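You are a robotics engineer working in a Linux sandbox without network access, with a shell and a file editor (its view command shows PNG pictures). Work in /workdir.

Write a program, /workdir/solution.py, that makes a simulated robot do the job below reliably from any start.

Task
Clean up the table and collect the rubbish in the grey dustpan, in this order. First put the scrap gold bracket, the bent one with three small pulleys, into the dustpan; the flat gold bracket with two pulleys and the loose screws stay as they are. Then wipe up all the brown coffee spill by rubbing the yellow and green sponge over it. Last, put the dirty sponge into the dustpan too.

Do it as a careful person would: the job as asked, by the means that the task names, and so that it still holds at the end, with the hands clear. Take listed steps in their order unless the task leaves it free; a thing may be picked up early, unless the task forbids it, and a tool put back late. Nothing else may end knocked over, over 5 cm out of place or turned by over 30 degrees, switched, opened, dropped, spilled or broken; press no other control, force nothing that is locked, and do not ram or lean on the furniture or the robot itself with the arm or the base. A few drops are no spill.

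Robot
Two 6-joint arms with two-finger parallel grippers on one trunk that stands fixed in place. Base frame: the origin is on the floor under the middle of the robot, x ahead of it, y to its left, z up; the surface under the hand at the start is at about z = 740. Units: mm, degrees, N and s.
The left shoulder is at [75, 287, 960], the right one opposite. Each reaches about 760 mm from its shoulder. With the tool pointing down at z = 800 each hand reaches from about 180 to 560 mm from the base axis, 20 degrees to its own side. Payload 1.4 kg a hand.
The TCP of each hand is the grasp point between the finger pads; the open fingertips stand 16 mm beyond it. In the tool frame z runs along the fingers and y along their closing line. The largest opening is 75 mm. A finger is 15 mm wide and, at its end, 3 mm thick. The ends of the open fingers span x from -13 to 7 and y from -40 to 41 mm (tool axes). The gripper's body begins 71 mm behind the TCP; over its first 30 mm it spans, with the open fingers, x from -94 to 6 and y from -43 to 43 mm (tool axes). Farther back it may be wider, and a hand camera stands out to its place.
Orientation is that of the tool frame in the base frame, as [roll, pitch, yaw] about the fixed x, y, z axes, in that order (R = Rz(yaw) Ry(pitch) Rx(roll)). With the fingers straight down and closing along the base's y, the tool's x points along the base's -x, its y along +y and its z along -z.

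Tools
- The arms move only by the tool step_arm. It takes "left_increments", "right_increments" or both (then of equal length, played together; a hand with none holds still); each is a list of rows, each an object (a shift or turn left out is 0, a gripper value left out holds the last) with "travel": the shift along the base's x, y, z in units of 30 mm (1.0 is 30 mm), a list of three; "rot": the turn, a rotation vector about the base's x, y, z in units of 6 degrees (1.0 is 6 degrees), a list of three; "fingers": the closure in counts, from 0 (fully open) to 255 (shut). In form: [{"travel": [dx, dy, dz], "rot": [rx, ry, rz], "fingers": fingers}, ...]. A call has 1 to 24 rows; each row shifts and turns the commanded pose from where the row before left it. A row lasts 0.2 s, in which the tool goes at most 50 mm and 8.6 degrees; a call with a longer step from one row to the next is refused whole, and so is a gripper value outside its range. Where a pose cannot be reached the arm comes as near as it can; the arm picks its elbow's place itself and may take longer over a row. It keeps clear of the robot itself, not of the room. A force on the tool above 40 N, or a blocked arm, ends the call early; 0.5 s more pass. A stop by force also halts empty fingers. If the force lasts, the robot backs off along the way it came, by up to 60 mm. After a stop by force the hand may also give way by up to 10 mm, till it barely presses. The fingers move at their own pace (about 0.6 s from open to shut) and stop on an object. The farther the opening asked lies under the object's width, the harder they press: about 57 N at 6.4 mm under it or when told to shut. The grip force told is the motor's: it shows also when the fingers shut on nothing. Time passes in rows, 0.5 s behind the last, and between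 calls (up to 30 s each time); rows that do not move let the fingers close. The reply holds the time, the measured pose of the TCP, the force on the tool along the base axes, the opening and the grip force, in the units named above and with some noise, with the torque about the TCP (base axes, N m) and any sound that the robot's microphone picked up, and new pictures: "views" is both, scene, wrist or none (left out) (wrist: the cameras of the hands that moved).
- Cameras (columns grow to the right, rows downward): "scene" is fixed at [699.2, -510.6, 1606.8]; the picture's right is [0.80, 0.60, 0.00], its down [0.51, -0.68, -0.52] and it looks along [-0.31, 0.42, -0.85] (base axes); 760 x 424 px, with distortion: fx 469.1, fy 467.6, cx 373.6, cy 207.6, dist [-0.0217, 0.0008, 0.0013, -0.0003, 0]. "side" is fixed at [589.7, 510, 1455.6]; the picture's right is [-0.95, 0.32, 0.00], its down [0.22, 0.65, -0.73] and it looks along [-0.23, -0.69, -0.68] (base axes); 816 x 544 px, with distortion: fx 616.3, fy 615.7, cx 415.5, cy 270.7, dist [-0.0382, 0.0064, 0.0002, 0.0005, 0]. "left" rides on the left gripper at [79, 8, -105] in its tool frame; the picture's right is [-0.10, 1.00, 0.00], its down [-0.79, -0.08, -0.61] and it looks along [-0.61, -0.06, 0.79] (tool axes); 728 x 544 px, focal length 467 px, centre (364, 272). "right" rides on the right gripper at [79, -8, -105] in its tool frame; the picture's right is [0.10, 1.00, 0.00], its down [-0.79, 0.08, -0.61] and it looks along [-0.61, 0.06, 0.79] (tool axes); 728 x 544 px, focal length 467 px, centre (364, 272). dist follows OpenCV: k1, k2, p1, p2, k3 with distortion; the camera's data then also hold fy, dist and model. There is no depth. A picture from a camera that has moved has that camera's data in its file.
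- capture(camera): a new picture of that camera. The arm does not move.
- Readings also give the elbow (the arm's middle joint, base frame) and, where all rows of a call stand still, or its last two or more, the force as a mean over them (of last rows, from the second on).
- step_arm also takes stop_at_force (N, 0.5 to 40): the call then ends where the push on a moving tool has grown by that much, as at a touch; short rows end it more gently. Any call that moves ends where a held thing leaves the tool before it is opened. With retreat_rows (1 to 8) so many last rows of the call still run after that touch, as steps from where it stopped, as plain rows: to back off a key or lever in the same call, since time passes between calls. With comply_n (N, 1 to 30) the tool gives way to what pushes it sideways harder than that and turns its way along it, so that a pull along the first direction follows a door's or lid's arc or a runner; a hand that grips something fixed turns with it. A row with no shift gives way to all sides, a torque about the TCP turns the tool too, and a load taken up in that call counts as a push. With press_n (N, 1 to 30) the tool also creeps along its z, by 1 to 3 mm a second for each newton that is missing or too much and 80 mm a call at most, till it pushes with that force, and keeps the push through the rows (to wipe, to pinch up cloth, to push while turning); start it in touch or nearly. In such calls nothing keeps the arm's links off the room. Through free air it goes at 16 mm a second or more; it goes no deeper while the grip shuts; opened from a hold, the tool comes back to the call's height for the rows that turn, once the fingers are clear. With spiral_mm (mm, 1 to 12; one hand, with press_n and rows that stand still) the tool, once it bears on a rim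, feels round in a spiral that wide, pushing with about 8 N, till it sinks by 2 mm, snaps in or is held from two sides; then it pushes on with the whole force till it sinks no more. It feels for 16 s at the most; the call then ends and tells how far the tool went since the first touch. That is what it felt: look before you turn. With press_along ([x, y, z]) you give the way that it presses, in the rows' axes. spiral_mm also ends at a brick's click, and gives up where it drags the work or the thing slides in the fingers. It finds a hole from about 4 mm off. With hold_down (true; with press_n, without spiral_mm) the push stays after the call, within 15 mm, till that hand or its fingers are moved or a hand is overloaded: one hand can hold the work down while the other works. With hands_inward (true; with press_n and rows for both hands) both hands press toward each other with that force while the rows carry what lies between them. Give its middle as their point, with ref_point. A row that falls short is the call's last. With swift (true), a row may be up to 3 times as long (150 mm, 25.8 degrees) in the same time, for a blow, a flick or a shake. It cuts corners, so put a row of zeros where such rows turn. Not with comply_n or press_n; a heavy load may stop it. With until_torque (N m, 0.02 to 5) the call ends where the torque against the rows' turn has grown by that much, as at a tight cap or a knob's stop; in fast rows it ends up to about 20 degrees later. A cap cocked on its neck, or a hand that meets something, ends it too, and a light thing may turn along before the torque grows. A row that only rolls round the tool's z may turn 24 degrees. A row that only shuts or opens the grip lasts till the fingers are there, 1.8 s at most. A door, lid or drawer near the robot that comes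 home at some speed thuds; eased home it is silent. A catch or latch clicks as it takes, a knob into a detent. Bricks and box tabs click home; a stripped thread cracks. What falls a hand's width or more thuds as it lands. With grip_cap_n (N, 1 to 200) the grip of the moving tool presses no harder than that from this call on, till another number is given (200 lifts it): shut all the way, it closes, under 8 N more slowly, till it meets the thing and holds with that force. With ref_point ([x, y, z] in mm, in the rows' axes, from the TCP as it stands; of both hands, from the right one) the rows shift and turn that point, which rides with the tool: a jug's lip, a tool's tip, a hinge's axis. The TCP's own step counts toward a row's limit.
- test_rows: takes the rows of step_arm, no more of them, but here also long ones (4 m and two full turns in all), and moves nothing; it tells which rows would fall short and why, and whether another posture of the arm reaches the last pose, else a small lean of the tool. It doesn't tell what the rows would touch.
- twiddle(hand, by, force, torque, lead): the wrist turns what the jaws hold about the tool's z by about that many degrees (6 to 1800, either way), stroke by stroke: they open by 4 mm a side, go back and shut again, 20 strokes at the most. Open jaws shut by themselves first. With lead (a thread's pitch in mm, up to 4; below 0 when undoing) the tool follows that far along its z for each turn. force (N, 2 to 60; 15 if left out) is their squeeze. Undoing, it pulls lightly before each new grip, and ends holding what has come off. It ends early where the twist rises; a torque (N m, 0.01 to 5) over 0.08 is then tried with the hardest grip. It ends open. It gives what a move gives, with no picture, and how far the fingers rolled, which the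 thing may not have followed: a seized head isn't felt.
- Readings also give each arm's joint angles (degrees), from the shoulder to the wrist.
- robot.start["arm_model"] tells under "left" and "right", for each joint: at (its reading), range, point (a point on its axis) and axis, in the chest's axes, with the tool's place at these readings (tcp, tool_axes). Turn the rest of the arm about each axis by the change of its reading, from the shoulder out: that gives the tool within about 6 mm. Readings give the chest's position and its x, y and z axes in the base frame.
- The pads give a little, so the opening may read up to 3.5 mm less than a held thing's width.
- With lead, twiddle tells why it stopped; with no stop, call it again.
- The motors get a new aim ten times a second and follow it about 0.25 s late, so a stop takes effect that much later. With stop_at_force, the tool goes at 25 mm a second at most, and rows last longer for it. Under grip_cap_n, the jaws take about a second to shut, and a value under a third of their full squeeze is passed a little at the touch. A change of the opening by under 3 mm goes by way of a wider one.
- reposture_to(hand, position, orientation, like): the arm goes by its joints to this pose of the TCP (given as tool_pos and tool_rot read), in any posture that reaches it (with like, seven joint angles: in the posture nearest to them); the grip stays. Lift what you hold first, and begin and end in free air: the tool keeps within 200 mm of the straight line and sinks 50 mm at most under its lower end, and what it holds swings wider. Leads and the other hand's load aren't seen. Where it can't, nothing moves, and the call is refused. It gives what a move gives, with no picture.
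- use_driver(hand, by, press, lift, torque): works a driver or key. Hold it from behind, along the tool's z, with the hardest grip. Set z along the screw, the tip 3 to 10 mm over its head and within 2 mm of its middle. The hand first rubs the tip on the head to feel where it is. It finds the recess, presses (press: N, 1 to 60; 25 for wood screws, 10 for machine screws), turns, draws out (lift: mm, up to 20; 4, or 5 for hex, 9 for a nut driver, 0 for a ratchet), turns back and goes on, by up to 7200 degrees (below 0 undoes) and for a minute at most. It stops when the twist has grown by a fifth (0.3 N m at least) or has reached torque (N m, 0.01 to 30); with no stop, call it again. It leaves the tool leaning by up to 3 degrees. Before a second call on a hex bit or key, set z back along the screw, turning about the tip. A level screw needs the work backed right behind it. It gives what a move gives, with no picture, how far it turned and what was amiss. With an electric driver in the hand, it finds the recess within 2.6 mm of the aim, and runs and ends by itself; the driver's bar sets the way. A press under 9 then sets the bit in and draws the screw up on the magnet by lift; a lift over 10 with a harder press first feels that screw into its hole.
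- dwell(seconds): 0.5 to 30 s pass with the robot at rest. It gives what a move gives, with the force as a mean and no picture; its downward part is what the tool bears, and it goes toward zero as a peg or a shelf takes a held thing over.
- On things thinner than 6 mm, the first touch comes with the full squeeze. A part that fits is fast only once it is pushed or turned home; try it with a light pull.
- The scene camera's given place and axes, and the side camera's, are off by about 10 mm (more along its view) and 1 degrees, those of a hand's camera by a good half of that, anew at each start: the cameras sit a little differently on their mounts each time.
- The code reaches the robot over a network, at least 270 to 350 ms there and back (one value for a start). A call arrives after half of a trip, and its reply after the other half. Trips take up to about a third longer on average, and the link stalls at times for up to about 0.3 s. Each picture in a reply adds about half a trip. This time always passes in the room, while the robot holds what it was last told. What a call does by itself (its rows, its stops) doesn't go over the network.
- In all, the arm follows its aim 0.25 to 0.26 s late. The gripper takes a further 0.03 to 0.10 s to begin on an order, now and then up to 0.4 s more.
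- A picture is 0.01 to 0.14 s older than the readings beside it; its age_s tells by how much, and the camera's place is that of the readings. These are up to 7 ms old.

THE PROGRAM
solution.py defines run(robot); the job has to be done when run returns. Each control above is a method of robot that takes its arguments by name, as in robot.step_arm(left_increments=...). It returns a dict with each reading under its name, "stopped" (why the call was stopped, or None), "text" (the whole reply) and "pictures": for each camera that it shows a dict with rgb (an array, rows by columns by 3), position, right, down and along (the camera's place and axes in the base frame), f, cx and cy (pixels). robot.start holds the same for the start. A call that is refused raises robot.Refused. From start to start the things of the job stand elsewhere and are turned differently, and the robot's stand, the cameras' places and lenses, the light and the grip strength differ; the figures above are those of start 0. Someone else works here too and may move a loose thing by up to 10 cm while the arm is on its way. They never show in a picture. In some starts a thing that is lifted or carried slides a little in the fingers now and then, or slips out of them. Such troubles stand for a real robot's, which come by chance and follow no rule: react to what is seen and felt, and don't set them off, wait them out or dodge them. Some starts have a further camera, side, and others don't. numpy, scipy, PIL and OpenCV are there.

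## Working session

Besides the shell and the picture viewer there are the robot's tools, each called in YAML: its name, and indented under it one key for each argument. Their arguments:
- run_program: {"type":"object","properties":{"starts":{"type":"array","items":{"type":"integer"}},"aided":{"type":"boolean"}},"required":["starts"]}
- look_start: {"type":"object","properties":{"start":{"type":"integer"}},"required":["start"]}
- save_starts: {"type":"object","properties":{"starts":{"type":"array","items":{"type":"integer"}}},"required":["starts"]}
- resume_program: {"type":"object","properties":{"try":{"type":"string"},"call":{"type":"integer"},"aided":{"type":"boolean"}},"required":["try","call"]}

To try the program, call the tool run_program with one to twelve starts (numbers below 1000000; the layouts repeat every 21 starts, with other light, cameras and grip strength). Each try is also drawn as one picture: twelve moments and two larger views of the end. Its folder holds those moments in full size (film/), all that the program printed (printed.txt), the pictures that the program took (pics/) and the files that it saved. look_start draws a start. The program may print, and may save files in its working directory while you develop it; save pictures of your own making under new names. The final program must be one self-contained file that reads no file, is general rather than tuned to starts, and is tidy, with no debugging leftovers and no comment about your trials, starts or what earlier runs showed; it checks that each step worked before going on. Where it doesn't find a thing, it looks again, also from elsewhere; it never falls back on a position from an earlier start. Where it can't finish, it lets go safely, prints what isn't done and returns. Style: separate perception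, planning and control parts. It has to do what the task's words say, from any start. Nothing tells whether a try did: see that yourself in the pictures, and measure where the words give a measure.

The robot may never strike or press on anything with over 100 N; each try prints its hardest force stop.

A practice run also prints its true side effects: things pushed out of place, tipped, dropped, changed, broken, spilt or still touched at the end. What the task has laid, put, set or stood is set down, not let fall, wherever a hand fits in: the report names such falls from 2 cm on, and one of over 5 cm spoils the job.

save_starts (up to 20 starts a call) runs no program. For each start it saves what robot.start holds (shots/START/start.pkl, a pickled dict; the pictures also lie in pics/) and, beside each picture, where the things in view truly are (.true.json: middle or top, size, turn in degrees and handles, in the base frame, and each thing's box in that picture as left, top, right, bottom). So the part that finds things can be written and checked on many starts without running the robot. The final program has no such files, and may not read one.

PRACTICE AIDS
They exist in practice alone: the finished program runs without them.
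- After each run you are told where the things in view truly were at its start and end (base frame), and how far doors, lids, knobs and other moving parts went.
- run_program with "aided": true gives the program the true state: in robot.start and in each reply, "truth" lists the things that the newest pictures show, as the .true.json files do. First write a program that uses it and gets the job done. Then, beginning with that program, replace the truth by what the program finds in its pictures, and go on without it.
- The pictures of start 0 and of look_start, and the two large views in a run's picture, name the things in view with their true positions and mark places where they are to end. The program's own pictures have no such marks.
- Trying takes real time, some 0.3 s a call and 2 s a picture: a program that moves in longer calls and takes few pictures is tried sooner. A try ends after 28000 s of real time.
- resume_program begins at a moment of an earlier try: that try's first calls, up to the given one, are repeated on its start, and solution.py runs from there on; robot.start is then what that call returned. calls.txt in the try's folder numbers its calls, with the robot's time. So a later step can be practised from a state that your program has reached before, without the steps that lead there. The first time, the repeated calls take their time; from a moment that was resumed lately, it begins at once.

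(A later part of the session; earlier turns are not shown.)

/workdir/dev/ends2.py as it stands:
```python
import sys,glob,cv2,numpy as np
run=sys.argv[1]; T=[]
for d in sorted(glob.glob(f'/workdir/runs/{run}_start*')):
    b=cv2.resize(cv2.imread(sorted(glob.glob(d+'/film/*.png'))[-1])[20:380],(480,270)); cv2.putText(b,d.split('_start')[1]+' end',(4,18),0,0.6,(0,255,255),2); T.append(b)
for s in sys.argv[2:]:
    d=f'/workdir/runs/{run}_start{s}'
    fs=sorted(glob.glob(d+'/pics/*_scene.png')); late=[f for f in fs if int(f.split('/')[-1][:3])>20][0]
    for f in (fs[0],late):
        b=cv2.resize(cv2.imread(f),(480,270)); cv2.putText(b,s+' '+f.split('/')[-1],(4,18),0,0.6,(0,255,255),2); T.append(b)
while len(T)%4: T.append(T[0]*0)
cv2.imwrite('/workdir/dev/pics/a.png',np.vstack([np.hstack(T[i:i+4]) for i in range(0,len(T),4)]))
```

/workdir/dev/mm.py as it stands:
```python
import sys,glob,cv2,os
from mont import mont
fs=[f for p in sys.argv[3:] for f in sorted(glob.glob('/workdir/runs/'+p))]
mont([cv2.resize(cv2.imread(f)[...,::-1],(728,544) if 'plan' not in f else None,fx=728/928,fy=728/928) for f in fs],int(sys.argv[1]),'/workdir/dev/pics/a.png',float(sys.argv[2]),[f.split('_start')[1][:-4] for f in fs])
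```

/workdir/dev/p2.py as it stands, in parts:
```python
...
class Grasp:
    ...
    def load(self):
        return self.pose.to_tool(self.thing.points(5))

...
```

View /workdir/dev/pics/a.png

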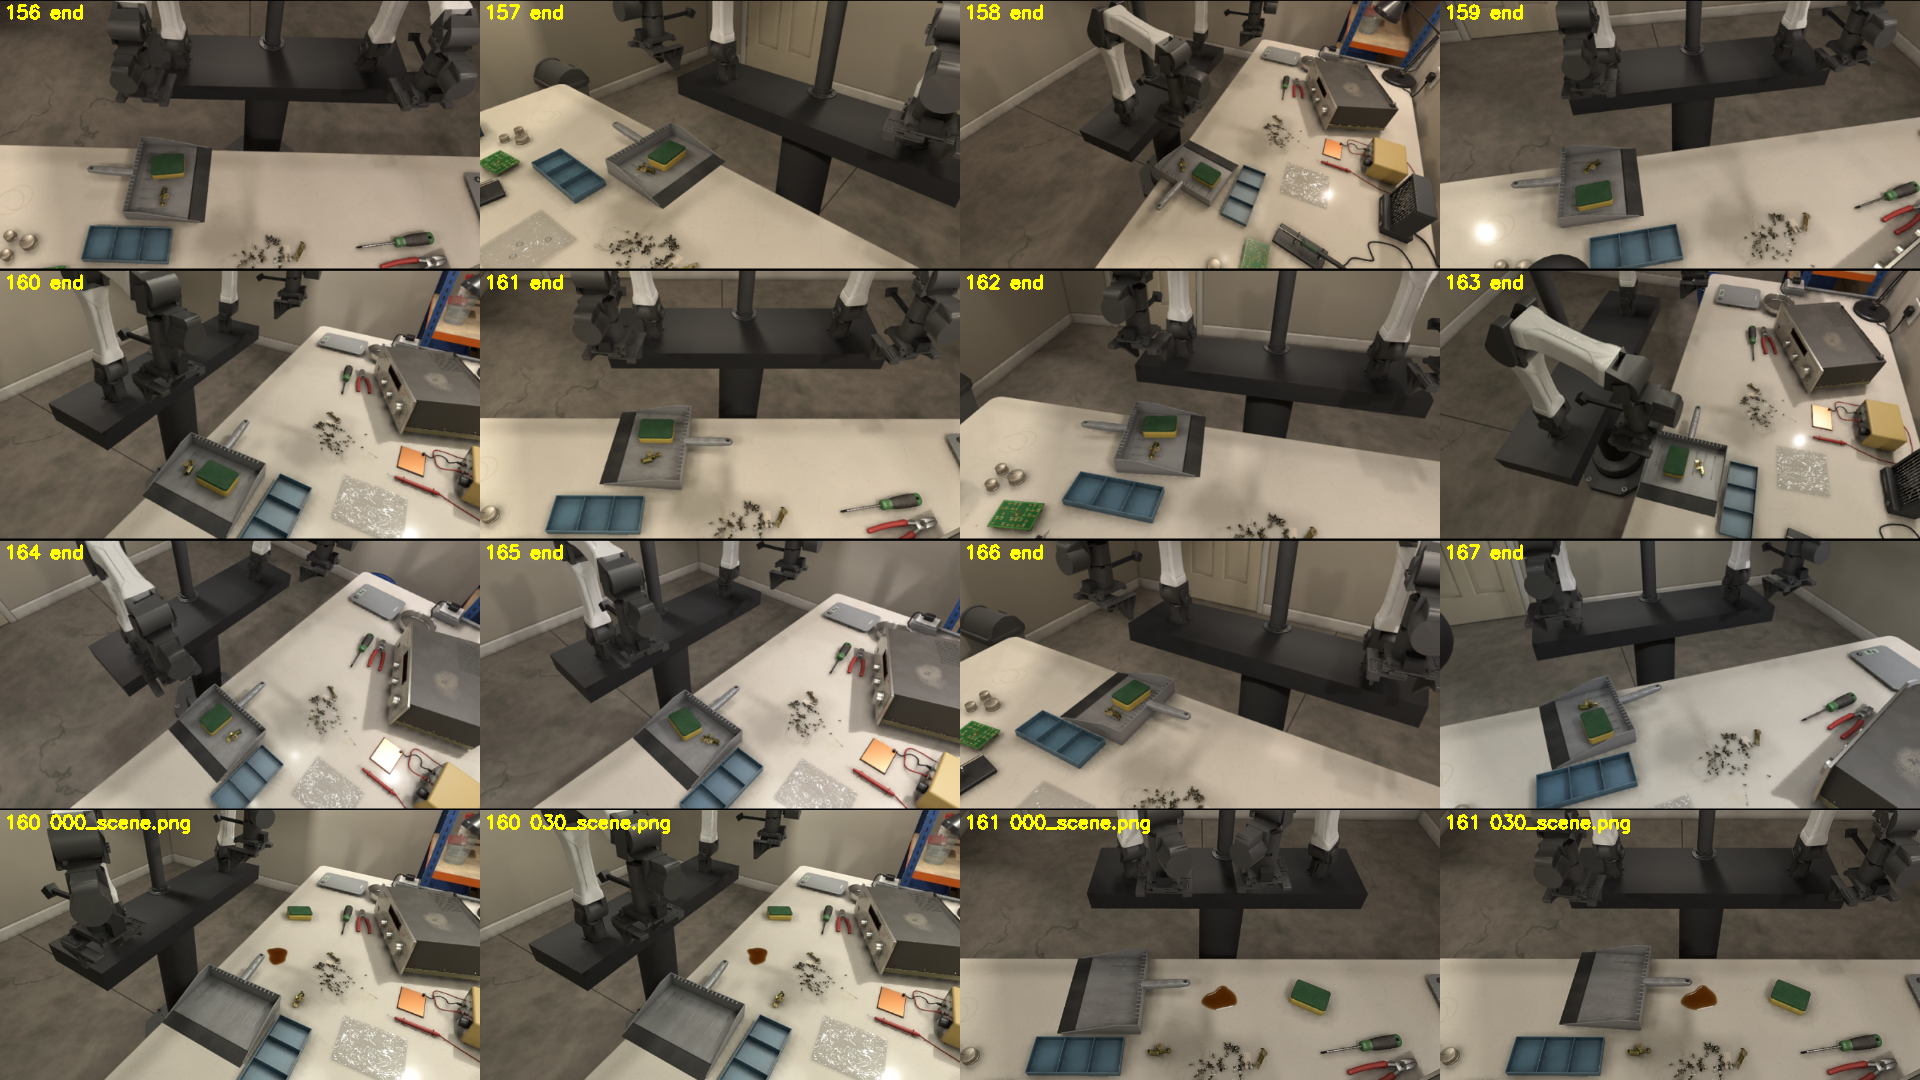

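run_program:
  starts: [168,169,170,171,172,173,174,175,176]

```text
start 168: the program ran to its end; ended at 329 s after 201 calls; force stops 0; side effects: none; picture: runs/079_start168/film.png
truly, at the start (base frame, mm): three pulley bracket middle [679.0, -134.0, 753.0], turned -74.0 degrees; dustpan middle [445.0, -232.0, 772.0], turned -90.0 degrees; sponge middle [451.0, 140.0, 756.0]; dial cord pulley middle [620.0, 122.0, 749.0], turned to -0.0 degrees (shut 0.0, open 360.0); two pulley bracket middle [629.0, 110.0, 746.0], turned -90.0 degrees
truly, at the end (base frame, mm): three pulley bracket middle [500.0, -276.0, 757.0], turned -59.0 degrees; dustpan middle [445.0, -232.0, 772.0], turned -90.0 degrees; sponge middle [412.0, -278.0, 760.0]; dial cord pulley middle [492.0, -278.0, 760.0], turned to 0.4 degrees (shut 0.0, open 360.0); dial cord pulley middle [491.0, -257.0, 748.0], turned to -10.7 degrees (shut 0.0, open 360.0); dial cord pulley middle [499.0, -271.0, 751.0], turned to 0.5 degrees (shut 0.0, open 360.0); cross screwdriver middle [605.0, 360.0, 755.0], turned -82.0 degrees; parts scale tare button middle [414.0, 645.0, 759.0], slid to -0.0 (shut 0.0, open 2.0); sorting tray middle [628.0, -335.0, 750.0], turned -90.0 degrees
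truly, parts that move: dial cord pulley turns from 0 (shut) to 360 (open) degrees: -0 at the start, -0 to -0 on the way, -0 at the end; dial cord pulley turns from 0 (shut) to 360 (open) degrees: -0 at the start, -0 to -0 on the way, -0 at the end; dial cord pulley turns from 0 (shut) to 360 (open) degrees: -0 at the start, -0 to -0 on the way, -0 at the end; dial cord pulley turns from 0 (shut) to 360 (open) degrees: -0 at the start, -0 to -0 on the way, -0 at the end; dial cord pulley turns from 0 (shut) to 360 (open) degrees: 0 at the start, 0 to 0 on the way, 0 at the end; dial cord pulley turns from 0 (shut) to 360 (open) degrees: -0 at the start, -0 to -0 on the way, -0 at the end; parts scale tare button slides from 0 (shut) to 2 (open) mm: -0 at the start, -0 to -0 on the way, -0 at the end; dial cord pulley turns from 0 (shut) to 360 (open) degrees: -0.1 at the start, -0.1 to -0.1 on the way, -0.1 at the end
Done: the bracket and the sponge lie in the dustpan and the coffee is wiped up.

start 169: the program ran to its end; ended at 328 s after 206 calls; force stops 0; side effects: none; picture: runs/079_start169/film.png
truly, at the start (base frame, mm): three pulley bracket middle [673.0, -182.0, 753.0], turned 127.0 degrees; dustpan middle [424.0, -361.0, 772.0], turned 92.0 degrees; sponge middle [360.0, 229.0, 756.0]; 7 mm pan head screw middle [592.0, 27.0, 742.0], turned -39.0 degrees; 8 mm pan head screw middle [606.0, 53.0, 746.0], turned 52.0 degrees; 6 mm pan head screw middle [617.0, 31.0, 742.0], turned 79.0 degrees; dial cord pulley middle [620.0, 122.0, 749.0], turned to -0.0 degrees (shut 0.0, open 360.0); 13 mm flat washer middle [623.0, 29.0, 740.0], turned -39.0 degrees; split washer middle [629.0, -16.0, 740.0], turned -28.0 degrees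; two pulley bracket middle [629.0, 110.0, 746.0], turned -90.0 degrees; 7 mm pan head screw middle [635.0, 12.0, 742.0], turned 1.0 degrees; 7 mm pan head screw middle [637.0, 63.0, 742.0], turned 6.0 degrees; dial pointer carriage middle [638.0, 79.0, 747.0], turned -86.0 degrees
truly, at the end (base frame, mm): three pulley bracket middle [483.0, -317.0, 757.0], turned 81.0 degrees; dustpan middle [426.0, -360.0, 772.0], turned 92.0 degrees; sponge middle [388.0, -316.0, 760.0]; dial cord pulley middle [491.0, -322.0, 760.0], turned to -0.4 degrees (shut 0.0, open 360.0); dial cord pulley middle [478.0, -338.0, 748.0], turned to 0.4 degrees (shut 0.0, open 360.0); cross screwdriver middle [605.0, 360.0, 755.0], turned -82.0 degrees; parts scale tare button middle [414.0, 645.0, 759.0], slid to -0.0 (shut 0.0, open 2.0); sorting tray middle [628.0, -335.0, 750.0], turned -90.0 degrees
truly, parts that move: dial cord pulley turns from 0 (shut) to 360 (open) degrees: -0 at the start, -0 to -0 on the way, -0 at the end; dial cord pulley turns from 0 (shut) to 360 (open) degrees: -0 at the start, -0 to -0 on the way, -0 at the end; dial cord pulley turns from 0 (shut) to 360 (open) degrees: -0 at the start, -0 to -0 on the way, -0 at the end; parts scale tare button slides from 0 (shut) to 2 (open) mm: -0 at the start, -0 to -0 on the way, -0 at the end; dial cord pulley turns from 0 (shut) to 360 (open) degrees: -0 at the start, -0 to -0 on the way, -0 at the end; dial cord pulley turns from 0 (shut) to 360 (open) degrees: 0 at the start, 0 to 0 on the way, 0 at the end; dial cord pulley turns from 0 (shut) to 360 (open) degrees: -0 at the start, -0 to -0 on the way, -0 at the end; dial cord pulley turns from 0 (shut) to 360 (open) degrees: -0.1 at the start, -0.1 to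 -0.1 on the way, -0.1 at the end
Done: the bracket and the sponge lie in the dustpan and the coffee is wiped up.

start 170: the program ran to its end; ended at 337 s after 206 calls; force stops 0; side effects: none; picture: runs/079_start170/film.png
truly, at the start (base frame, mm): three pulley bracket middle [571.0, -28.0, 753.0], turned -148.0 degrees; dustpan middle [421.0, -310.0, 772.0], turned -91.0 degrees; sponge middle [461.0, 239.0, 756.0]; dial cord pulley middle [569.0, -19.0, 756.0], turned to -0.0 degrees (shut 0.0, open 360.0); dial cord pulley middle [576.0, -26.0, 747.0], turned to -0.0 degrees (shut 0.0, open 360.0); dial cord pulley middle [620.0, 122.0, 749.0], turned to -0.0 degrees (shut 0.0, open 360.0); dial cord pulley middle [590.0, -18.0, 744.0], turned to 0.0 degrees (shut 0.0, open 360.0); two pulley bracket middle [630.0, 110.0, 746.0], turned -90.0 degrees; 13 mm flat washer middle [623.0, 29.0, 740.0], turned -39.0 degrees; dial pointer carriage middle [638.0, 79.0, 747.0], turned -86.0 degrees; dial cord pulley middle [650.0, 101.0, 749.0], turned to -0.0 degrees (shut 0.0, open 360.0); 12.8 mm crowned washer middle [661.0, 48.0, 740.0], turned -73.0 degrees; snapped dial cord middle [647.0, -46.0, 751.0]; 12.8 mm crowned washer middle [664.0, -4.0, 740.0], turned -56.0 degrees
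truly, at the end (base frame, mm): three pulley bracket middle [363.0, -351.0, 757.0], turned -109.0 degrees; dustpan middle [421.0, -310.0, 772.0], turned -91.0 degrees; sponge middle [466.0, -356.0, 760.0]; dial cord pulley middle [356.0, -346.0, 760.0], turned to 17.0 degrees (shut 0.0, open 360.0); dial cord pulley middle [366.0, -346.0, 751.0], turned to 0.1 degrees (shut 0.0, open 360.0); dial cord pulley middle [372.0, -332.0, 748.0], turned to 0.0 degrees (shut 0.0, open 360.0); cross screwdriver middle [605.0, 360.0, 755.0], turned -82.0 degrees; sorting tray middle [628.0, -335.0, 750.0], turned -90.0 degrees; dial cord pulley middle [620.0, 122.0, 749.0], turned to -0.0 degrees (shut 0.0, open 360.0)
truly, parts that move: dial cord pulley turns from 0 (shut) to 360 (open) degrees: -0 at the start, -0 to -0 on the way, -0 at the end; dial cord pulley turns from 0 (shut) to 360 (open) degrees: -0 at the start, -0 to -0 on the way, -0 at the end; dial cord pulley turns from 0 (shut) to 360 (open) degrees: -0 at the start, -0 to -0 on the way, -0 at the end; dial cord pulley turns from 0 (shut) to 360 (open) degrees: 0 at the start, 0 to 0 on the way, 0 at the end; dial cord pulley turns from 0 (shut) to 360 (open) degrees: -0 at the start, -0 to -0 on the way, -0 at the end; dial cord pulley turns from 0 (shut) to 360 (open) degrees: -0 at the start, -0 to -0 on the way, -0 at the end; dial cord pulley turns from 0 (shut) to 360 (open) degrees: -1.9 at the start, -1.9 to -1.9 on the way, -1.9 at the end; dial cord pulley turns from 0 (shut) to 360 (open) degrees: -0 at the start, -0 to -0 on the way, -0 at the end
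Done: the bracket and the sponge lie in the dustpan and the coffee is wiped up.

start 171: the program ran to its end; ended at 566 s after 328 calls; force stops 0; side effects: none; picture: runs/079_start171/film.png
truly, at the start (base frame, mm): three pulley bracket middle [626.0, -179.0, 753.0], turned -153.0 degrees; dustpan middle [395.0, -282.0, 772.0], turned -90.0 degrees; sponge middle [328.0, 75.0, 756.0]; dial cord pulley middle [570.0, 72.0, 749.0], turned to -0.0 degrees (shut 0.0, open 360.0); two pulley bracket middle [580.0, 60.0, 746.0], turned -90.0 degrees; dial pointer carriage middle [588.0, 29.0, 747.0], turned -86.0 degrees; sorting tray middle [578.0, -385.0, 750.0], turned -90.0 degrees; dial cord pulley middle [599.0, 51.0, 749.0], turned to -0.0 degrees (shut 0.0, open 360.0); dial cord pulley middle [625.0, -170.0, 756.0], turned to -0.0 degrees (shut 0.0, open 360.0); snapped dial cord middle [597.0, -96.0, 751.0]; 12.8 mm crowned washer middle [611.0, -2.0, 740.0], turned -73.0 degrees; dial cord pulley middle [632.0, -178.0, 747.0], turned to -0.0 degrees (shut 0.0, open 360.0); 12.8 mm crowned washer middle [614.0, -54.0, 740.0], turned -56.0 degrees; dial cord spring middle [614.0, -77.0, 742.0], turned -19.0 degrees; dial cord pulley middle [646.0, -171.0, 744.0], turned to 0.0 degrees (shut 0.0, open 360.0); 12.4 mm flat washer middle [633.0, -7.0, 740.0], turned -90.0 degrees
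truly, at the end (base frame, mm): three pulley bracket middle [304.0, -223.0, 757.0], turned -75.0 degrees; dustpan middle [387.0, -185.0, 772.0], turned -93.0 degrees; sponge middle [343.0, -214.0, 773.0]; dial cord pulley middle [295.0, -222.0, 759.0], turned to -0.5 degrees (shut 0.0, open 360.0); dial cord pulley middle [305.0, -217.0, 751.0], turned to 0.0 degrees (shut 0.0, open 360.0); dial cord pulley middle [301.0, -202.0, 748.0], turned to 0.5 degrees (shut 0.0, open 360.0); cross screwdriver middle [555.0, 310.0, 755.0], turned -82.0 degrees; sorting tray middle [578.0, -385.0, 750.0], turned -90.0 degrees; pliers middle [622.0, 353.0, 748.0], turned 105.0 degrees; snapped dial cord middle [597.0, -96.0, 751.0]; receiver band knob middle [688.0, 296.0, 790.0], turned to 0.0 degrees (shut 0.0, open 120.0)
truly, parts that move: dial cord pulley turns from 0 (shut) to 360 (open) degrees: -0 at the start, -0 to -0 on the way, -0 at the end; dial cord pulley turns from 0 (shut) to 360 (open) degrees: -0 at the start, -0 to -0 on the way, -0 at the end; dial cord pulley turns from 0 (shut) to 360 (open) degrees: -0 at the start, -0 to -0 on the way, -0 at the end; dial cord pulley turns from 0 (shut) to 360 (open) degrees: -0 at the start, -0 to -0 on the way, -0 at the end; dial cord pulley turns from 0 (shut) to 360 (open) degrees: 0 at the start, 0 to 0 on the way, 0 at the end; dial cord pulley turns from 0 (shut) to 360 (open) degrees: -0 at the start, -0 to -0 on the way, -0 at the end; receiver band knob turns from 0 (shut) to 120 (open) degrees: 0 at the start, 0 to 0 on the way, 0 at the end; dial cord pulley turns from 0 (shut) to 360 (open) degrees: -0.3 at the start, -0.3 to -0.3 on the way, -0.3 at the end
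Done: the bracket and the sponge lie in the dustpan and the coffee is wiped up.

start 172: the program ran to its end; ended at 334 s after 203 calls; force stops 0; side effects: none; picture: runs/079_start172/film.png
truly, at the start (base frame, mm): three pulley bracket middle [671.0, -167.0, 753.0], turned 95.0 degrees; dustpan middle [425.0, -386.0, 772.0], turned 91.0 degrees; sponge middle [406.0, 97.0, 756.0]; 5 mm pan head screw middle [592.0, -11.0, 742.0], turned 93.0 degrees; 7 mm pan head screw middle [592.0, -23.0, 742.0], turned -39.0 degrees; 7 mm pan head screw middle [599.0, 3.0, 742.0], turned 179.0 degrees; 7 mm pan head screw middle [598.0, -22.0, 742.0], turned -36.0 degrees; 8 mm pan head screw middle [606.0, 3.0, 746.0], turned 52.0 degrees; 12.2 mm crowned washer middle [607.0, 2.0, 743.0], turned -19.0 degrees; sorting tray middle [628.0, -385.0, 750.0], turned -90.0 degrees; 5 mm pan head screw middle [603.0, -19.0, 742.0], turned 174.0 degrees; 7 mm pan head screw middle [604.0, -14.0, 742.0], turned 114.0 degrees; dial cord pulley middle [620.0, 72.0, 749.0], turned to -0.0 degrees (shut 0.0, open 360.0); 5 mm pan head screw middle [604.0, -26.0, 742.0], turned 119.0 degrees; 5 mm pan head screw middle [613.0, 5.0, 742.0], turned 162.0 degrees; 6 mm pan head screw middle [612.0, -21.0, 742.0], turned -112.0 degrees
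truly, at the end (base frame, mm): three pulley bracket middle [509.0, -290.0, 757.0], turned 79.0 degrees; dustpan middle [446.0, -336.0, 772.0], turned 88.0 degrees; sponge middle [407.0, -286.0, 760.0]; dial cord pulley middle [503.0, -311.0, 748.0], turned to -1.8 degrees (shut 0.0, open 360.0); dial cord pulley middle [516.0, -295.0, 760.0], turned to -0.2 degrees (shut 0.0, open 360.0); cross screwdriver middle [605.0, 310.0, 755.0], turned -82.0 degrees; sorting tray middle [628.0, -385.0, 750.0], turned -90.0 degrees; parts scale middle [500.0, 650.0, 749.0], turned -90.0 degrees
truly, parts that move: dial cord pulley turns from 0 (shut) to 360 (open) degrees: -0 at the start, -0 to -0 on the way, -0 at the end; dial cord pulley turns from 0 (shut) to 360 (open) degrees: -0 at the start, -0 to -0 on the way, -0 at the end; dial cord pulley turns from 0 (shut) to 360 (open) degrees: -0 at the start, -0 to -0 on the way, -0 at the end; parts scale tare button slides from 0 (shut) to 2 (open) mm: -0 at the start, -0 to -0 on the way, -0 at the end; dial cord pulley turns from 0 (shut) to 360 (open) degrees: -0 at the start, -0 to -0 on the way, -0 at the end; dial cord pulley turns from 0 (shut) to 360 (open) degrees: 0 at the start, 0 to 0 on the way, 0 at the end; dial cord pulley turns from 0 (shut) to 360 (open) degrees: -0 at the start, -0 to -0 on the way, -0 at the end; dial cord pulley turns from 0 (shut) to 360 (open) degrees: -0.3 at the start, -0.3 to -0.3 on the way, -0.3 at the end
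Done: the bracket and the sponge lie in the dustpan and the coffee is wiped up.

start 173: the program ran to its end; ended at 350 s after 203 calls; force stops 0; side effects: none; picture: runs/079_start173/film.png
truly, at the start (base frame, mm): three pulley bracket middle [639.0, -215.0, 753.0], turned 104.0 degrees; dustpan middle [395.0, -282.0, 772.0], turned -90.0 degrees; sponge middle [344.0, 88.0, 756.0]; sorting tray middle [578.0, -385.0, 750.0], turned -90.0 degrees; 7 mm pan head screw middle [549.0, 3.0, 742.0], turned 179.0 degrees; 8 mm pan head screw middle [556.0, 3.0, 746.0], turned 52.0 degrees; 12.2 mm crowned washer middle [557.0, 2.0, 743.0], turned -19.0 degrees; dial cord pulley middle [570.0, 72.0, 749.0], turned to -0.0 degrees (shut 0.0, open 360.0); two pulley bracket middle [580.0, 60.0, 746.0], turned -90.0 degrees; 13 mm flat washer middle [573.0, -21.0, 740.0], turned -39.0 degrees; dial pointer carriage middle [588.0, 29.0, 747.0], turned -86.0 degrees; snapped dial cord middle [597.0, -96.0, 751.0]; dial cord pulley middle [648.0, -216.0, 756.0], turned to -0.0 degrees (shut 0.0, open 360.0); dial cord pulley middle [643.0, -236.0, 744.0], turned to 0.0 degrees (shut 0.0, open 360.0); dial cord pulley middle [599.0, 51.0, 749.0], turned to -0.0 degrees (shut 0.0, open 360.0); 12.8 mm crowned washer middle [611.0, -2.0, 740.0], turned -73.0 degrees
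truly, at the end (base frame, mm): three pulley bracket middle [325.0, -329.0, 757.0], turned -51.0 degrees; dustpan middle [395.0, -282.0, 772.0], turned -90.0 degrees; sponge middle [419.0, -323.0, 760.0]; dial cord pulley middle [316.0, -332.0, 760.0], turned to -0.7 degrees (shut 0.0, open 360.0); dial cord pulley middle [322.0, -324.0, 751.0], turned to -0.0 degrees (shut 0.0, open 360.0); dial cord pulley middle [313.0, -311.0, 748.0], turned to 0.7 degrees (shut 0.0, open 360.0); cross screwdriver middle [555.0, 310.0, 755.0], turned -82.0 degrees; sorting tray middle [578.0, -385.0, 750.0], turned -90.0 degrees; pliers middle [622.0, 353.0, 748.0], turned 105.0 degrees; receiver band knob middle [688.0, 296.0, 790.0], turned to 0.0 degrees (shut 0.0, open 120.0); dial cord pulley middle [570.0, 72.0, 749.0], turned to -0.0 degrees (shut 0.0, open 360.0); snapped dial cord middle [597.0, -96.0, 751.0]; two pulley bracket middle [580.0, 60.0, 746.0], turned -90.0 degrees
truly, parts that move: dial cord pulley turns from 0 (shut) to 360 (open) degrees: -0 at the start, -0 to -0 on the way, -0 at the end; dial cord pulley turns from 0 (shut) to 360 (open) degrees: -0 at the start, -0 to -0 on the way, -0 at the end; dial cord pulley turns from 0 (shut) to 360 (open) degrees: 0 at the start, 0 to 0 on the way, 0 at the end; dial cord pulley turns from 0 (shut) to 360 (open) degrees: -0 at the start, -0 to -0 on the way, -0 at the end; receiver band knob turns from 0 (shut) to 120 (open) degrees: 0 at the start, 0 to 0 on the way, 0 at the end; parts scale tare button slides from 0 (shut) to 2 (open) mm: -0 at the start, -0 to -0 on the way, -0 at the end; dial cord pulley turns from 0 (shut) to 360 (open) degrees: -0 at the start, -0 to -0 on the way, -0 at the end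; dial cord pulley turns from 0 (shut) to 360 (open) degrees: -0.7 at the start, -0.7 to -0.7 on the way, -0.7 at the end
Done: the bracket and the sponge lie in the dustpan and the coffee is wiped up.

start 174: the program ran to its end; ended at 337 s after 208 calls; force stops 0; side effects: none; picture: runs/079_start174/film.png
truly, at the start (base frame, mm): three pulley bracket middle [610.0, -187.0, 753.0], turned 60.0 degrees; dustpan middle [395.0, -282.0, 772.0], turned -90.0 degrees; sponge middle [354.0, 248.0, 756.0]; dial cord pulley middle [598.0, -205.0, 744.0], turned to 0.0 degrees (shut 0.0, open 360.0); dial cord pulley middle [616.0, -194.0, 756.0], turned to -0.0 degrees (shut 0.0, open 360.0); sorting tray middle [578.0, -385.0, 750.0], turned -90.0 degrees; dial cord pulley middle [570.0, 72.0, 749.0], turned to -0.0 degrees (shut 0.0, open 360.0); 8 mm pan head screw middle [556.0, 3.0, 746.0], turned 52.0 degrees; 12.2 mm crowned washer middle [557.0, 2.0, 743.0], turned -19.0 degrees; snapped dial cord middle [597.0, -96.0, 751.0]; split washer middle [579.0, -66.0, 740.0], turned -28.0 degrees; two pulley bracket middle [580.0, 60.0, 746.0], turned -90.0 degrees; 7 mm pan head screw middle [577.0, -55.0, 742.0], turned 147.0 degrees; 6 mm pan head screw middle [567.0, -19.0, 742.0], turned 79.0 degrees; dial pointer carriage middle [588.0, 29.0, 747.0], turned -86.0 degrees; 6 mm pan head screw middle [583.0, 9.0, 742.0], turned -179.0 degrees
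truly, at the end (base frame, mm): three pulley bracket middle [341.0, -322.0, 757.0], turned -76.0 degrees; dustpan middle [395.0, -282.0, 772.0], turned -90.0 degrees; sponge middle [418.0, -321.0, 760.0]; dial cord pulley middle [333.0, -321.0, 760.0], turned to 41.1 degrees (shut 0.0, open 360.0); dial cord pulley middle [342.0, -317.0, 751.0], turned to -0.2 degrees (shut 0.0, open 360.0); dial cord pulley middle [338.0, -301.0, 748.0], turned to -1.0 degrees (shut 0.0, open 360.0); cross screwdriver middle [555.0, 310.0, 755.0], turned -82.0 degrees; parts scale tare button middle [364.0, 595.0, 759.0], slid to -0.0 (shut 0.0, open 2.0); sorting tray middle [578.0, -385.0, 750.0], turned -90.0 degrees; pliers middle [622.0, 353.0, 748.0], turned 105.0 degrees; parts scale middle [450.0, 650.0, 749.0], turned -90.0 degrees; receiver band knob middle [688.0, 296.0, 790.0], turned to 0.0 degrees (shut 0.0, open 120.0); dial cord pulley middle [570.0, 72.0, 749.0], turned to -0.0 degrees (shut 0.0, open 360.0); snapped dial cord middle [597.0, -96.0, 751.0]
truly, parts that move: dial cord pulley turns from 0 (shut) to 360 (open) degrees: 0 at the start, 0 to 0 on the way, 0 at the end; dial cord pulley turns from 0 (shut) to 360 (open) degrees: -0 at the start, -0 to -0 on the way, -0 at the end; dial cord pulley turns from 0 (shut) to 360 (open) degrees: -0 at the start, -0 to -0 on the way, -0 at the end; dial cord pulley turns from 0 (shut) to 360 (open) degrees: -0 at the start, -0 to -0 on the way, -0 at the end; dial cord pulley turns from 0 (shut) to 360 (open) degrees: -0 at the start, -0 to 41.1 on the way, 41.1 at the end; parts scale tare button slides from 0 (shut) to 2 (open) mm: -0 at the start, -0 to -0 on the way, -0 at the end; receiver band knob turns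 from 0 (shut) to 120 (open) degrees: 0 at the start, 0 to 0 on the way, 0 at the end; dial cord pulley turns from 0 (shut) to 360 (open) degrees: -0 at the start, -0 to -0 on the way, -0 at the end
Done: the bracket and the sponge lie in the dustpan and the coffee is wiped up.

start 175: the program ran to its end; ended at 499 s after 301 calls; force stops 0; side effects: none; picture: runs/079_start175/film.png
truly, at the start (base frame, mm): three pulley bracket middle [573.0, -140.0, 753.0], turned 130.0 degrees; dustpan middle [395.0, -232.0, 772.0], turned -90.0 degrees; sponge middle [343.0, 256.0, 756.0]; dial cord pulley middle [570.0, 122.0, 749.0], turned to -0.0 degrees (shut 0.0, open 360.0); two pulley bracket middle [579.0, 110.0, 746.0], turned -90.0 degrees; dial cord pulley middle [581.0, -137.0, 756.0], turned to -0.0 degrees (shut 0.0, open 360.0); dial pointer carriage middle [588.0, 79.0, 747.0], turned -86.0 degrees; dial cord pulley middle [599.0, 101.0, 749.0], turned to -0.0 degrees (shut 0.0, open 360.0); 13 mm flat washer middle [573.0, 29.0, 740.0], turned -39.0 degrees; dial cord pulley middle [586.0, -158.0, 744.0], turned to 0.0 degrees (shut 0.0, open 360.0); 12.8 mm crowned washer middle [611.0, 48.0, 740.0], turned -73.0 degrees; sorting tray middle [578.0, -335.0, 750.0], turned -90.0 degrees; snapped dial cord middle [597.0, -46.0, 751.0]; cross screwdriver middle [555.0, 360.0, 755.0], turned -82.0 degrees; 12.8 mm crowned washer middle [614.0, -4.0, 740.0], turned -56.0 degrees; 12.4 mm flat washer middle [633.0, 43.0, 740.0], turned -90.0 degrees
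truly, at the end (base frame, mm): three pulley bracket middle [434.0, -200.0, 757.0], turned 99.0 degrees; dustpan middle [385.0, -150.0, 772.0], turned -92.0 degrees; sponge middle [335.0, -181.0, 760.0]; dial cord pulley middle [436.0, -222.0, 748.0], turned to 0.2 degrees (shut 0.0, open 360.0); dial cord pulley middle [443.0, -202.0, 760.0], turned to 52.3 degrees (shut 0.0, open 360.0); cross screwdriver middle [555.0, 360.0, 755.0], turned -82.0 degrees; sorting tray middle [578.0, -335.0, 750.0], turned -90.0 degrees; parts scale tare button middle [364.0, 645.0, 759.0], slid to -0.0 (shut 0.0, open 2.0); pliers middle [622.0, 403.0, 748.0], turned 105.0 degrees; dial cord pulley middle [570.0, 122.0, 749.0], turned to -0.0 degrees (shut 0.0, open 360.0); receiver power button middle [652.0, 455.0, 790.0], slid to -0.0 (shut 0.0, open 2.0); two pulley bracket middle [579.0, 110.0, 746.0], turned -90.0 degrees; receiver band knob middle [688.0, 346.0, 790.0], turned to 0.0 degrees (shut 0.0, open 120.0); 7 mm pan head screw middle [549.0, 53.0, 742.0], turned 179.0 degrees
truly, parts that move: dial cord pulley turns from 0 (shut) to 360 (open) degrees: -0 at the start, -0 to -0 on the way, -0 at the end; dial cord pulley turns from 0 (shut) to 360 (open) degrees: -0 at the start, -0 to -0 on the way, -0 at the end; dial cord pulley turns from 0 (shut) to 360 (open) degrees: -0 at the start, -0 to -0 on the way, -0 at the end; dial cord pulley turns from 0 (shut) to 360 (open) degrees: 0 at the start, 0 to 0 on the way, 0 at the end; dial cord pulley turns from 0 (shut) to 360 (open) degrees: -0 at the start, -0 to 52.3 on the way, -0 at the end; parts scale tare button slides from 0 (shut) to 2 (open) mm: -0 at the start, -0 to -0 on the way, -0 at the end; dial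 cord pulley turns from 0 (shut) to 360 (open) degrees: -0 at the start, -0 to -0 on the way, -0 at the end; receiver power button slides from 0 (shut) to 2 (open) mm: -0 at the start, -0 to -0 on the way, -0 at the end
Done: the bracket and the sponge lie in the dustpan and the coffee is wiped up.

start 176: the program ran to its end; ended at 351 s after 205 calls; force stops 0; side effects: none; picture: runs/079_start176/film.png
truly, at the start (base frame, mm): three pulley bracket middle [677.0, -112.0, 753.0], turned -44.0 degrees; dustpan middle [445.0, -232.0, 772.0], turned -90.0 degrees; sponge middle [432.0, 188.0, 756.0]; dial cord pulley middle [620.0, 122.0, 749.0], turned to -0.0 degrees (shut 0.0, open 360.0); two pulley bracket middle [629.0, 110.0, 746.0], turned -90.0 degrees; 13 mm flat washer middle [623.0, 29.0, 740.0], turned -39.0 degrees
truly, at the end (base frame, mm): three pulley bracket middle [511.0, -281.0, 757.0], turned -26.0 degrees; dustpan middle [445.0, -232.0, 772.0], turned -90.0 degrees; sponge middle [421.0, -282.0, 760.0]; dial cord pulley middle [504.0, -287.0, 760.0], turned to 0.5 degrees (shut 0.0, open 360.0); dial cord pulley middle [492.0, -270.0, 748.0], turned to 8.1 degrees (shut 0.0, open 360.0); dial cord pulley middle [506.0, -278.0, 751.0], turned to 0.0 degrees (shut 0.0, open 360.0); cross screwdriver middle [605.0, 360.0, 755.0], turned -82.0 degrees; sorting tray middle [628.0, -335.0, 750.0], turned -90.0 degrees; dial cord pulley middle [620.0, 122.0, 749.0], turned to -0.0 degrees (shut 0.0, open 360.0); pliers middle [672.0, 403.0, 748.0], turned 105.0 degrees
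truly, parts that move: dial cord pulley turns from 0 (shut) to 360 (open) degrees: -0 at the start, -0 to 0.5 on the way, 0.5 at the end; dial cord pulley turns from 0 (shut) to 360 (open) degrees: -0 at the start, -0 to -0 on the way, -0 at the end; dial cord pulley turns from 0 (shut) to 360 (open) degrees: -0 at the start, -0 to -0 on the way, -0 at the end; dial cord pulley turns from 0 (shut) to 360 (open) degrees: 1.7 at the start, 1.7 to 1.7 on the way, 1.7 at the end; dial cord pulley turns from 0 (shut) to 360 (open) degrees: 0 at the start, 0 to 0 on the way, 0 at the end; dial cord pulley turns from 0 (shut) to 360 (open) degrees: -0 at the start, -0 to -0 on the way, -0 at the end; dial cord pulley turns from 0 (shut) to 360 (open) degrees: -0.3 at the start, -0.3 to -0.3 on the way, -0.3 at the end; dial cord pulley turns from 0 (shut) to 360 (open) degrees: 0.1 at the start, 0.1 to 0.1 on the way, 0.1 at the end
Done: the bracket and the sponge lie in the dustpan and the coffee is wiped up.
```

```bash
cd /workdir; python dev/ends2.py 079; cmp solution.py dev/bak/v078/final.py && echo same
```

```text
same
```

View /workdir/dev/pics/a.png

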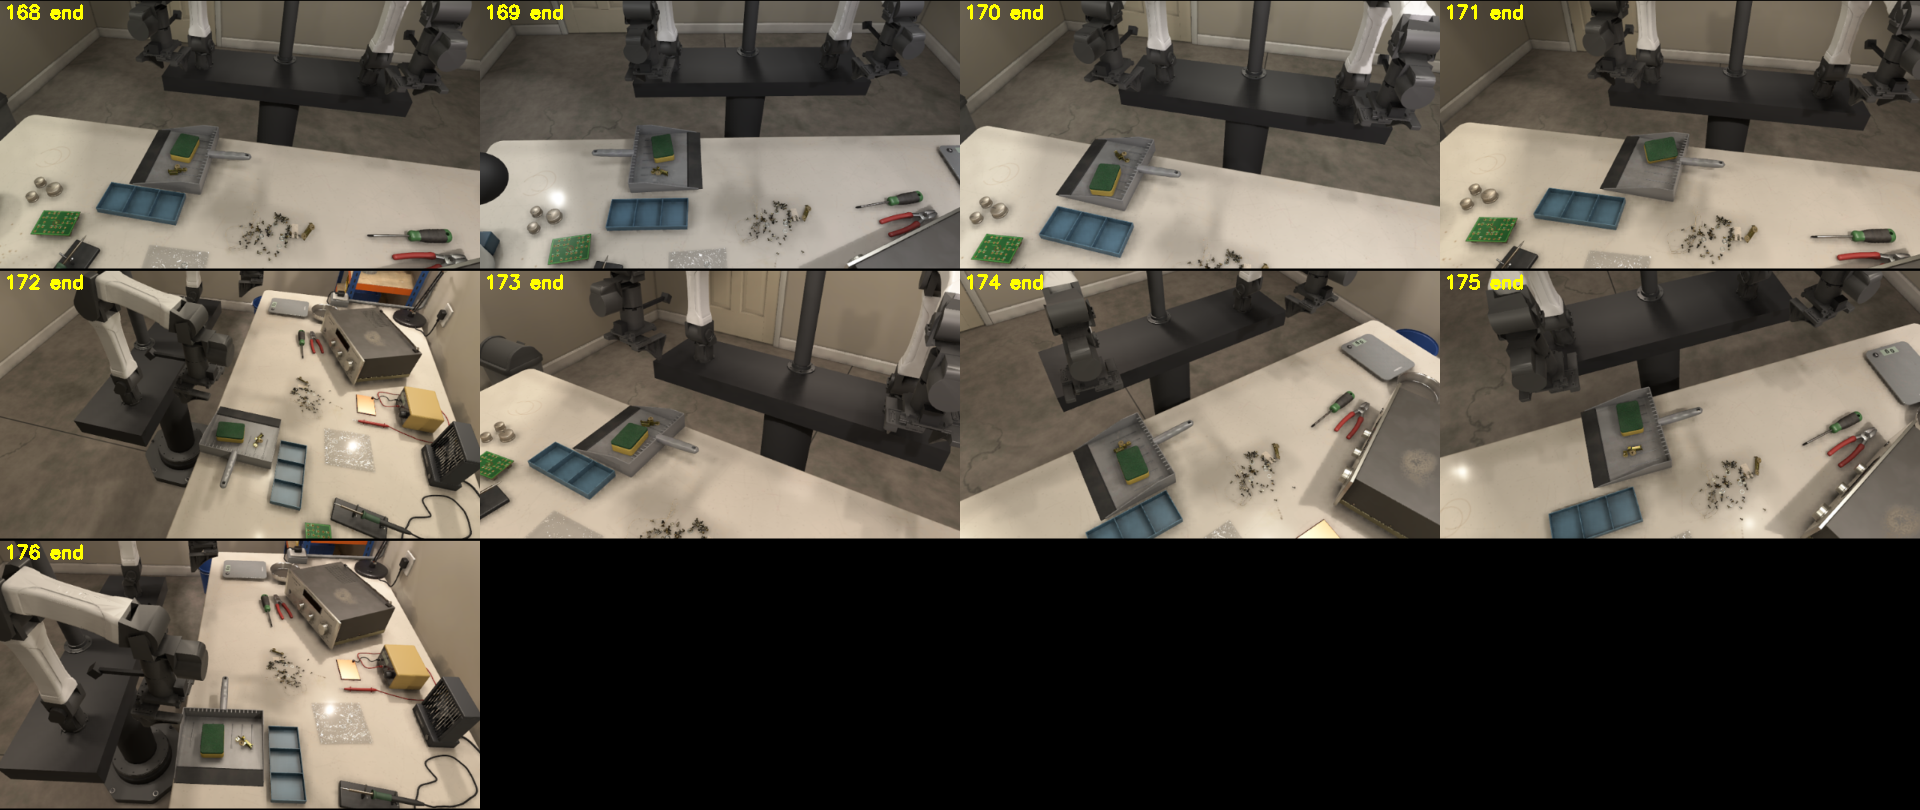

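```bash
cd /workdir; ls runs/079_start171/pics | grep 'right.png' | tr '\n' ' '; echo; ls runs/079_start175/pics | grep 'right.png' | tr '\n' ' '; python - <<'E'
import glob,cv2,json,numpy as np
T=[]
def add(im,t):
    b=cv2.resize(im,(420,290)); cv2.putText(b,t,(4,18),0,0.6,(0,255,255),2); T.append(b)
for s in (171,172,175):
    d=f'runs/079_start{s}'; fs=sorted(glob.glob(d+'/pics/*_scene.png')); late=[f for f in fs if int(f.split('/')[-1][:3])>20][0]
    for f in (fs[0],late,sorted(glob.glob(d+'/film/*.png'))[-1]):
        im=cv2.imread(f); im=im[21:378] if 'film' in f else im
        add(im,f'{s} '+f.split('/')[-1])
    add(cv2.imread(d+'/film.png')[600:1000,692:1228],f'{s} end')
for s in (171,175):
    c=[]
    for f in sorted(glob.glob(f'runs/079_start{s}/pics/*_right.png')):
        j=json.load(open(f[:-3]+'json'))
        if j['position'][1]>-140 and j['position'][2]>950 and int(f.split('/')[-1][:3])>150: c.append(f)
    print(s,[f[-13:-10] for f in c])
    for f in c[-2:]: add(cv2.imread(f),f'{s} '+f.split('/')[-1])
while len(T)%4: T.append(T[0]*0)
cv2.imwrite('dev/pics/a.png',np.vstack([np.hstack(T[i:i+4]) for i in range(0,len(T),4)]))
E
```

```text
000_right.png 019_right.png 022_right.png 024_right.png 027_right.png 035_right.png 041_right.png 055_right.png 059_right.png 073_right.png 078_right.png 081_right.png 097_right.png 100_right.png 105_right.png 115_right.png 119_right.png 131_right.png 138_right.png 141_right.png 181_right.png 195_right.png 336_right.png 338_right.png 340_right.png 366_right.png 
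000_right.png 018_right.png 021_right.png 024_right.png 026_right.png 036_right.png 041_right.png 055_right.png 060_right.png 063_right.png 081_right.png 084_right.png 090_right.png 166_right.png 168_right.png 170_right.png 305_right.png 308_right.png 310_right.png 340_right.png 171 ['336', '340']
175 ['166', '168', '170', '305', '308', '310']
```

View /workdir/dev/pics/a.png

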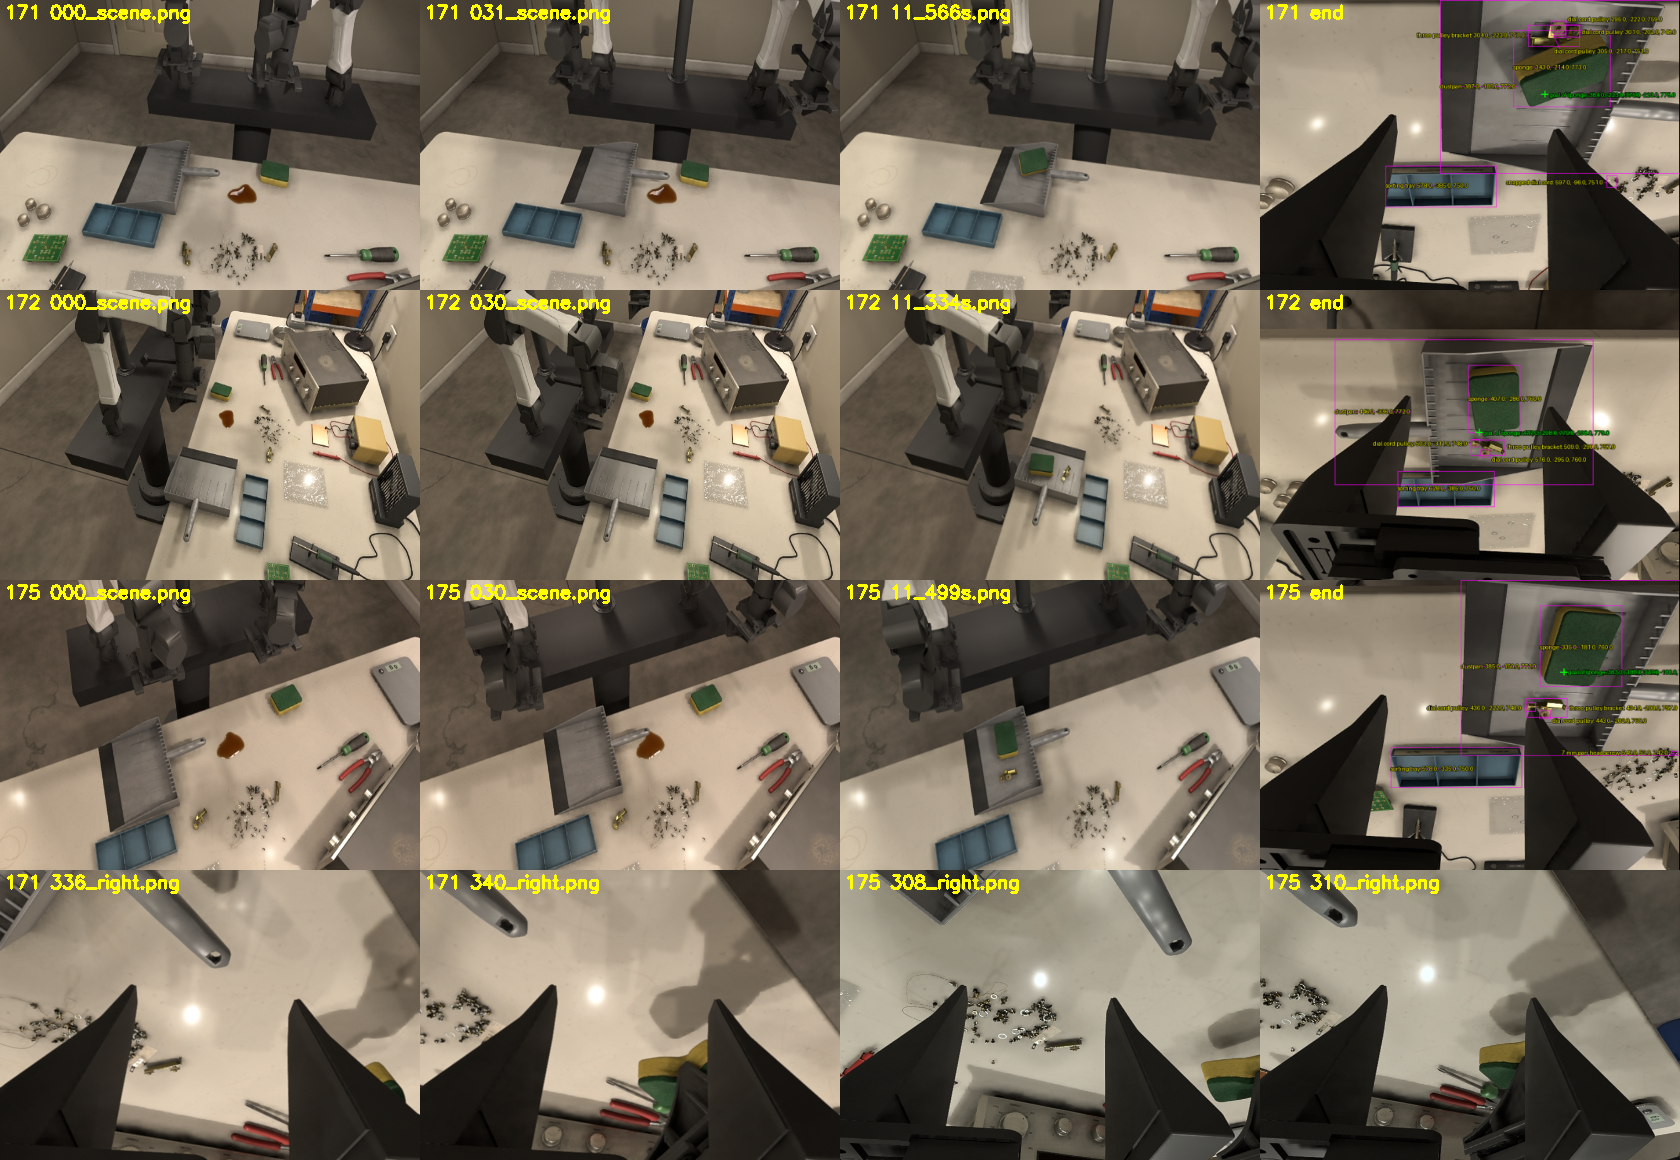

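```bash
cd /workdir/dev; python mm.py 5 0.45 '079_start171/pics/0[3-9]?_right.png' '079_start171/pics/1??_right.png' '079_start171/pics/34[1-9]_left.png' '079_start171/pics/366_right.png'
```

```text
(no output)
```

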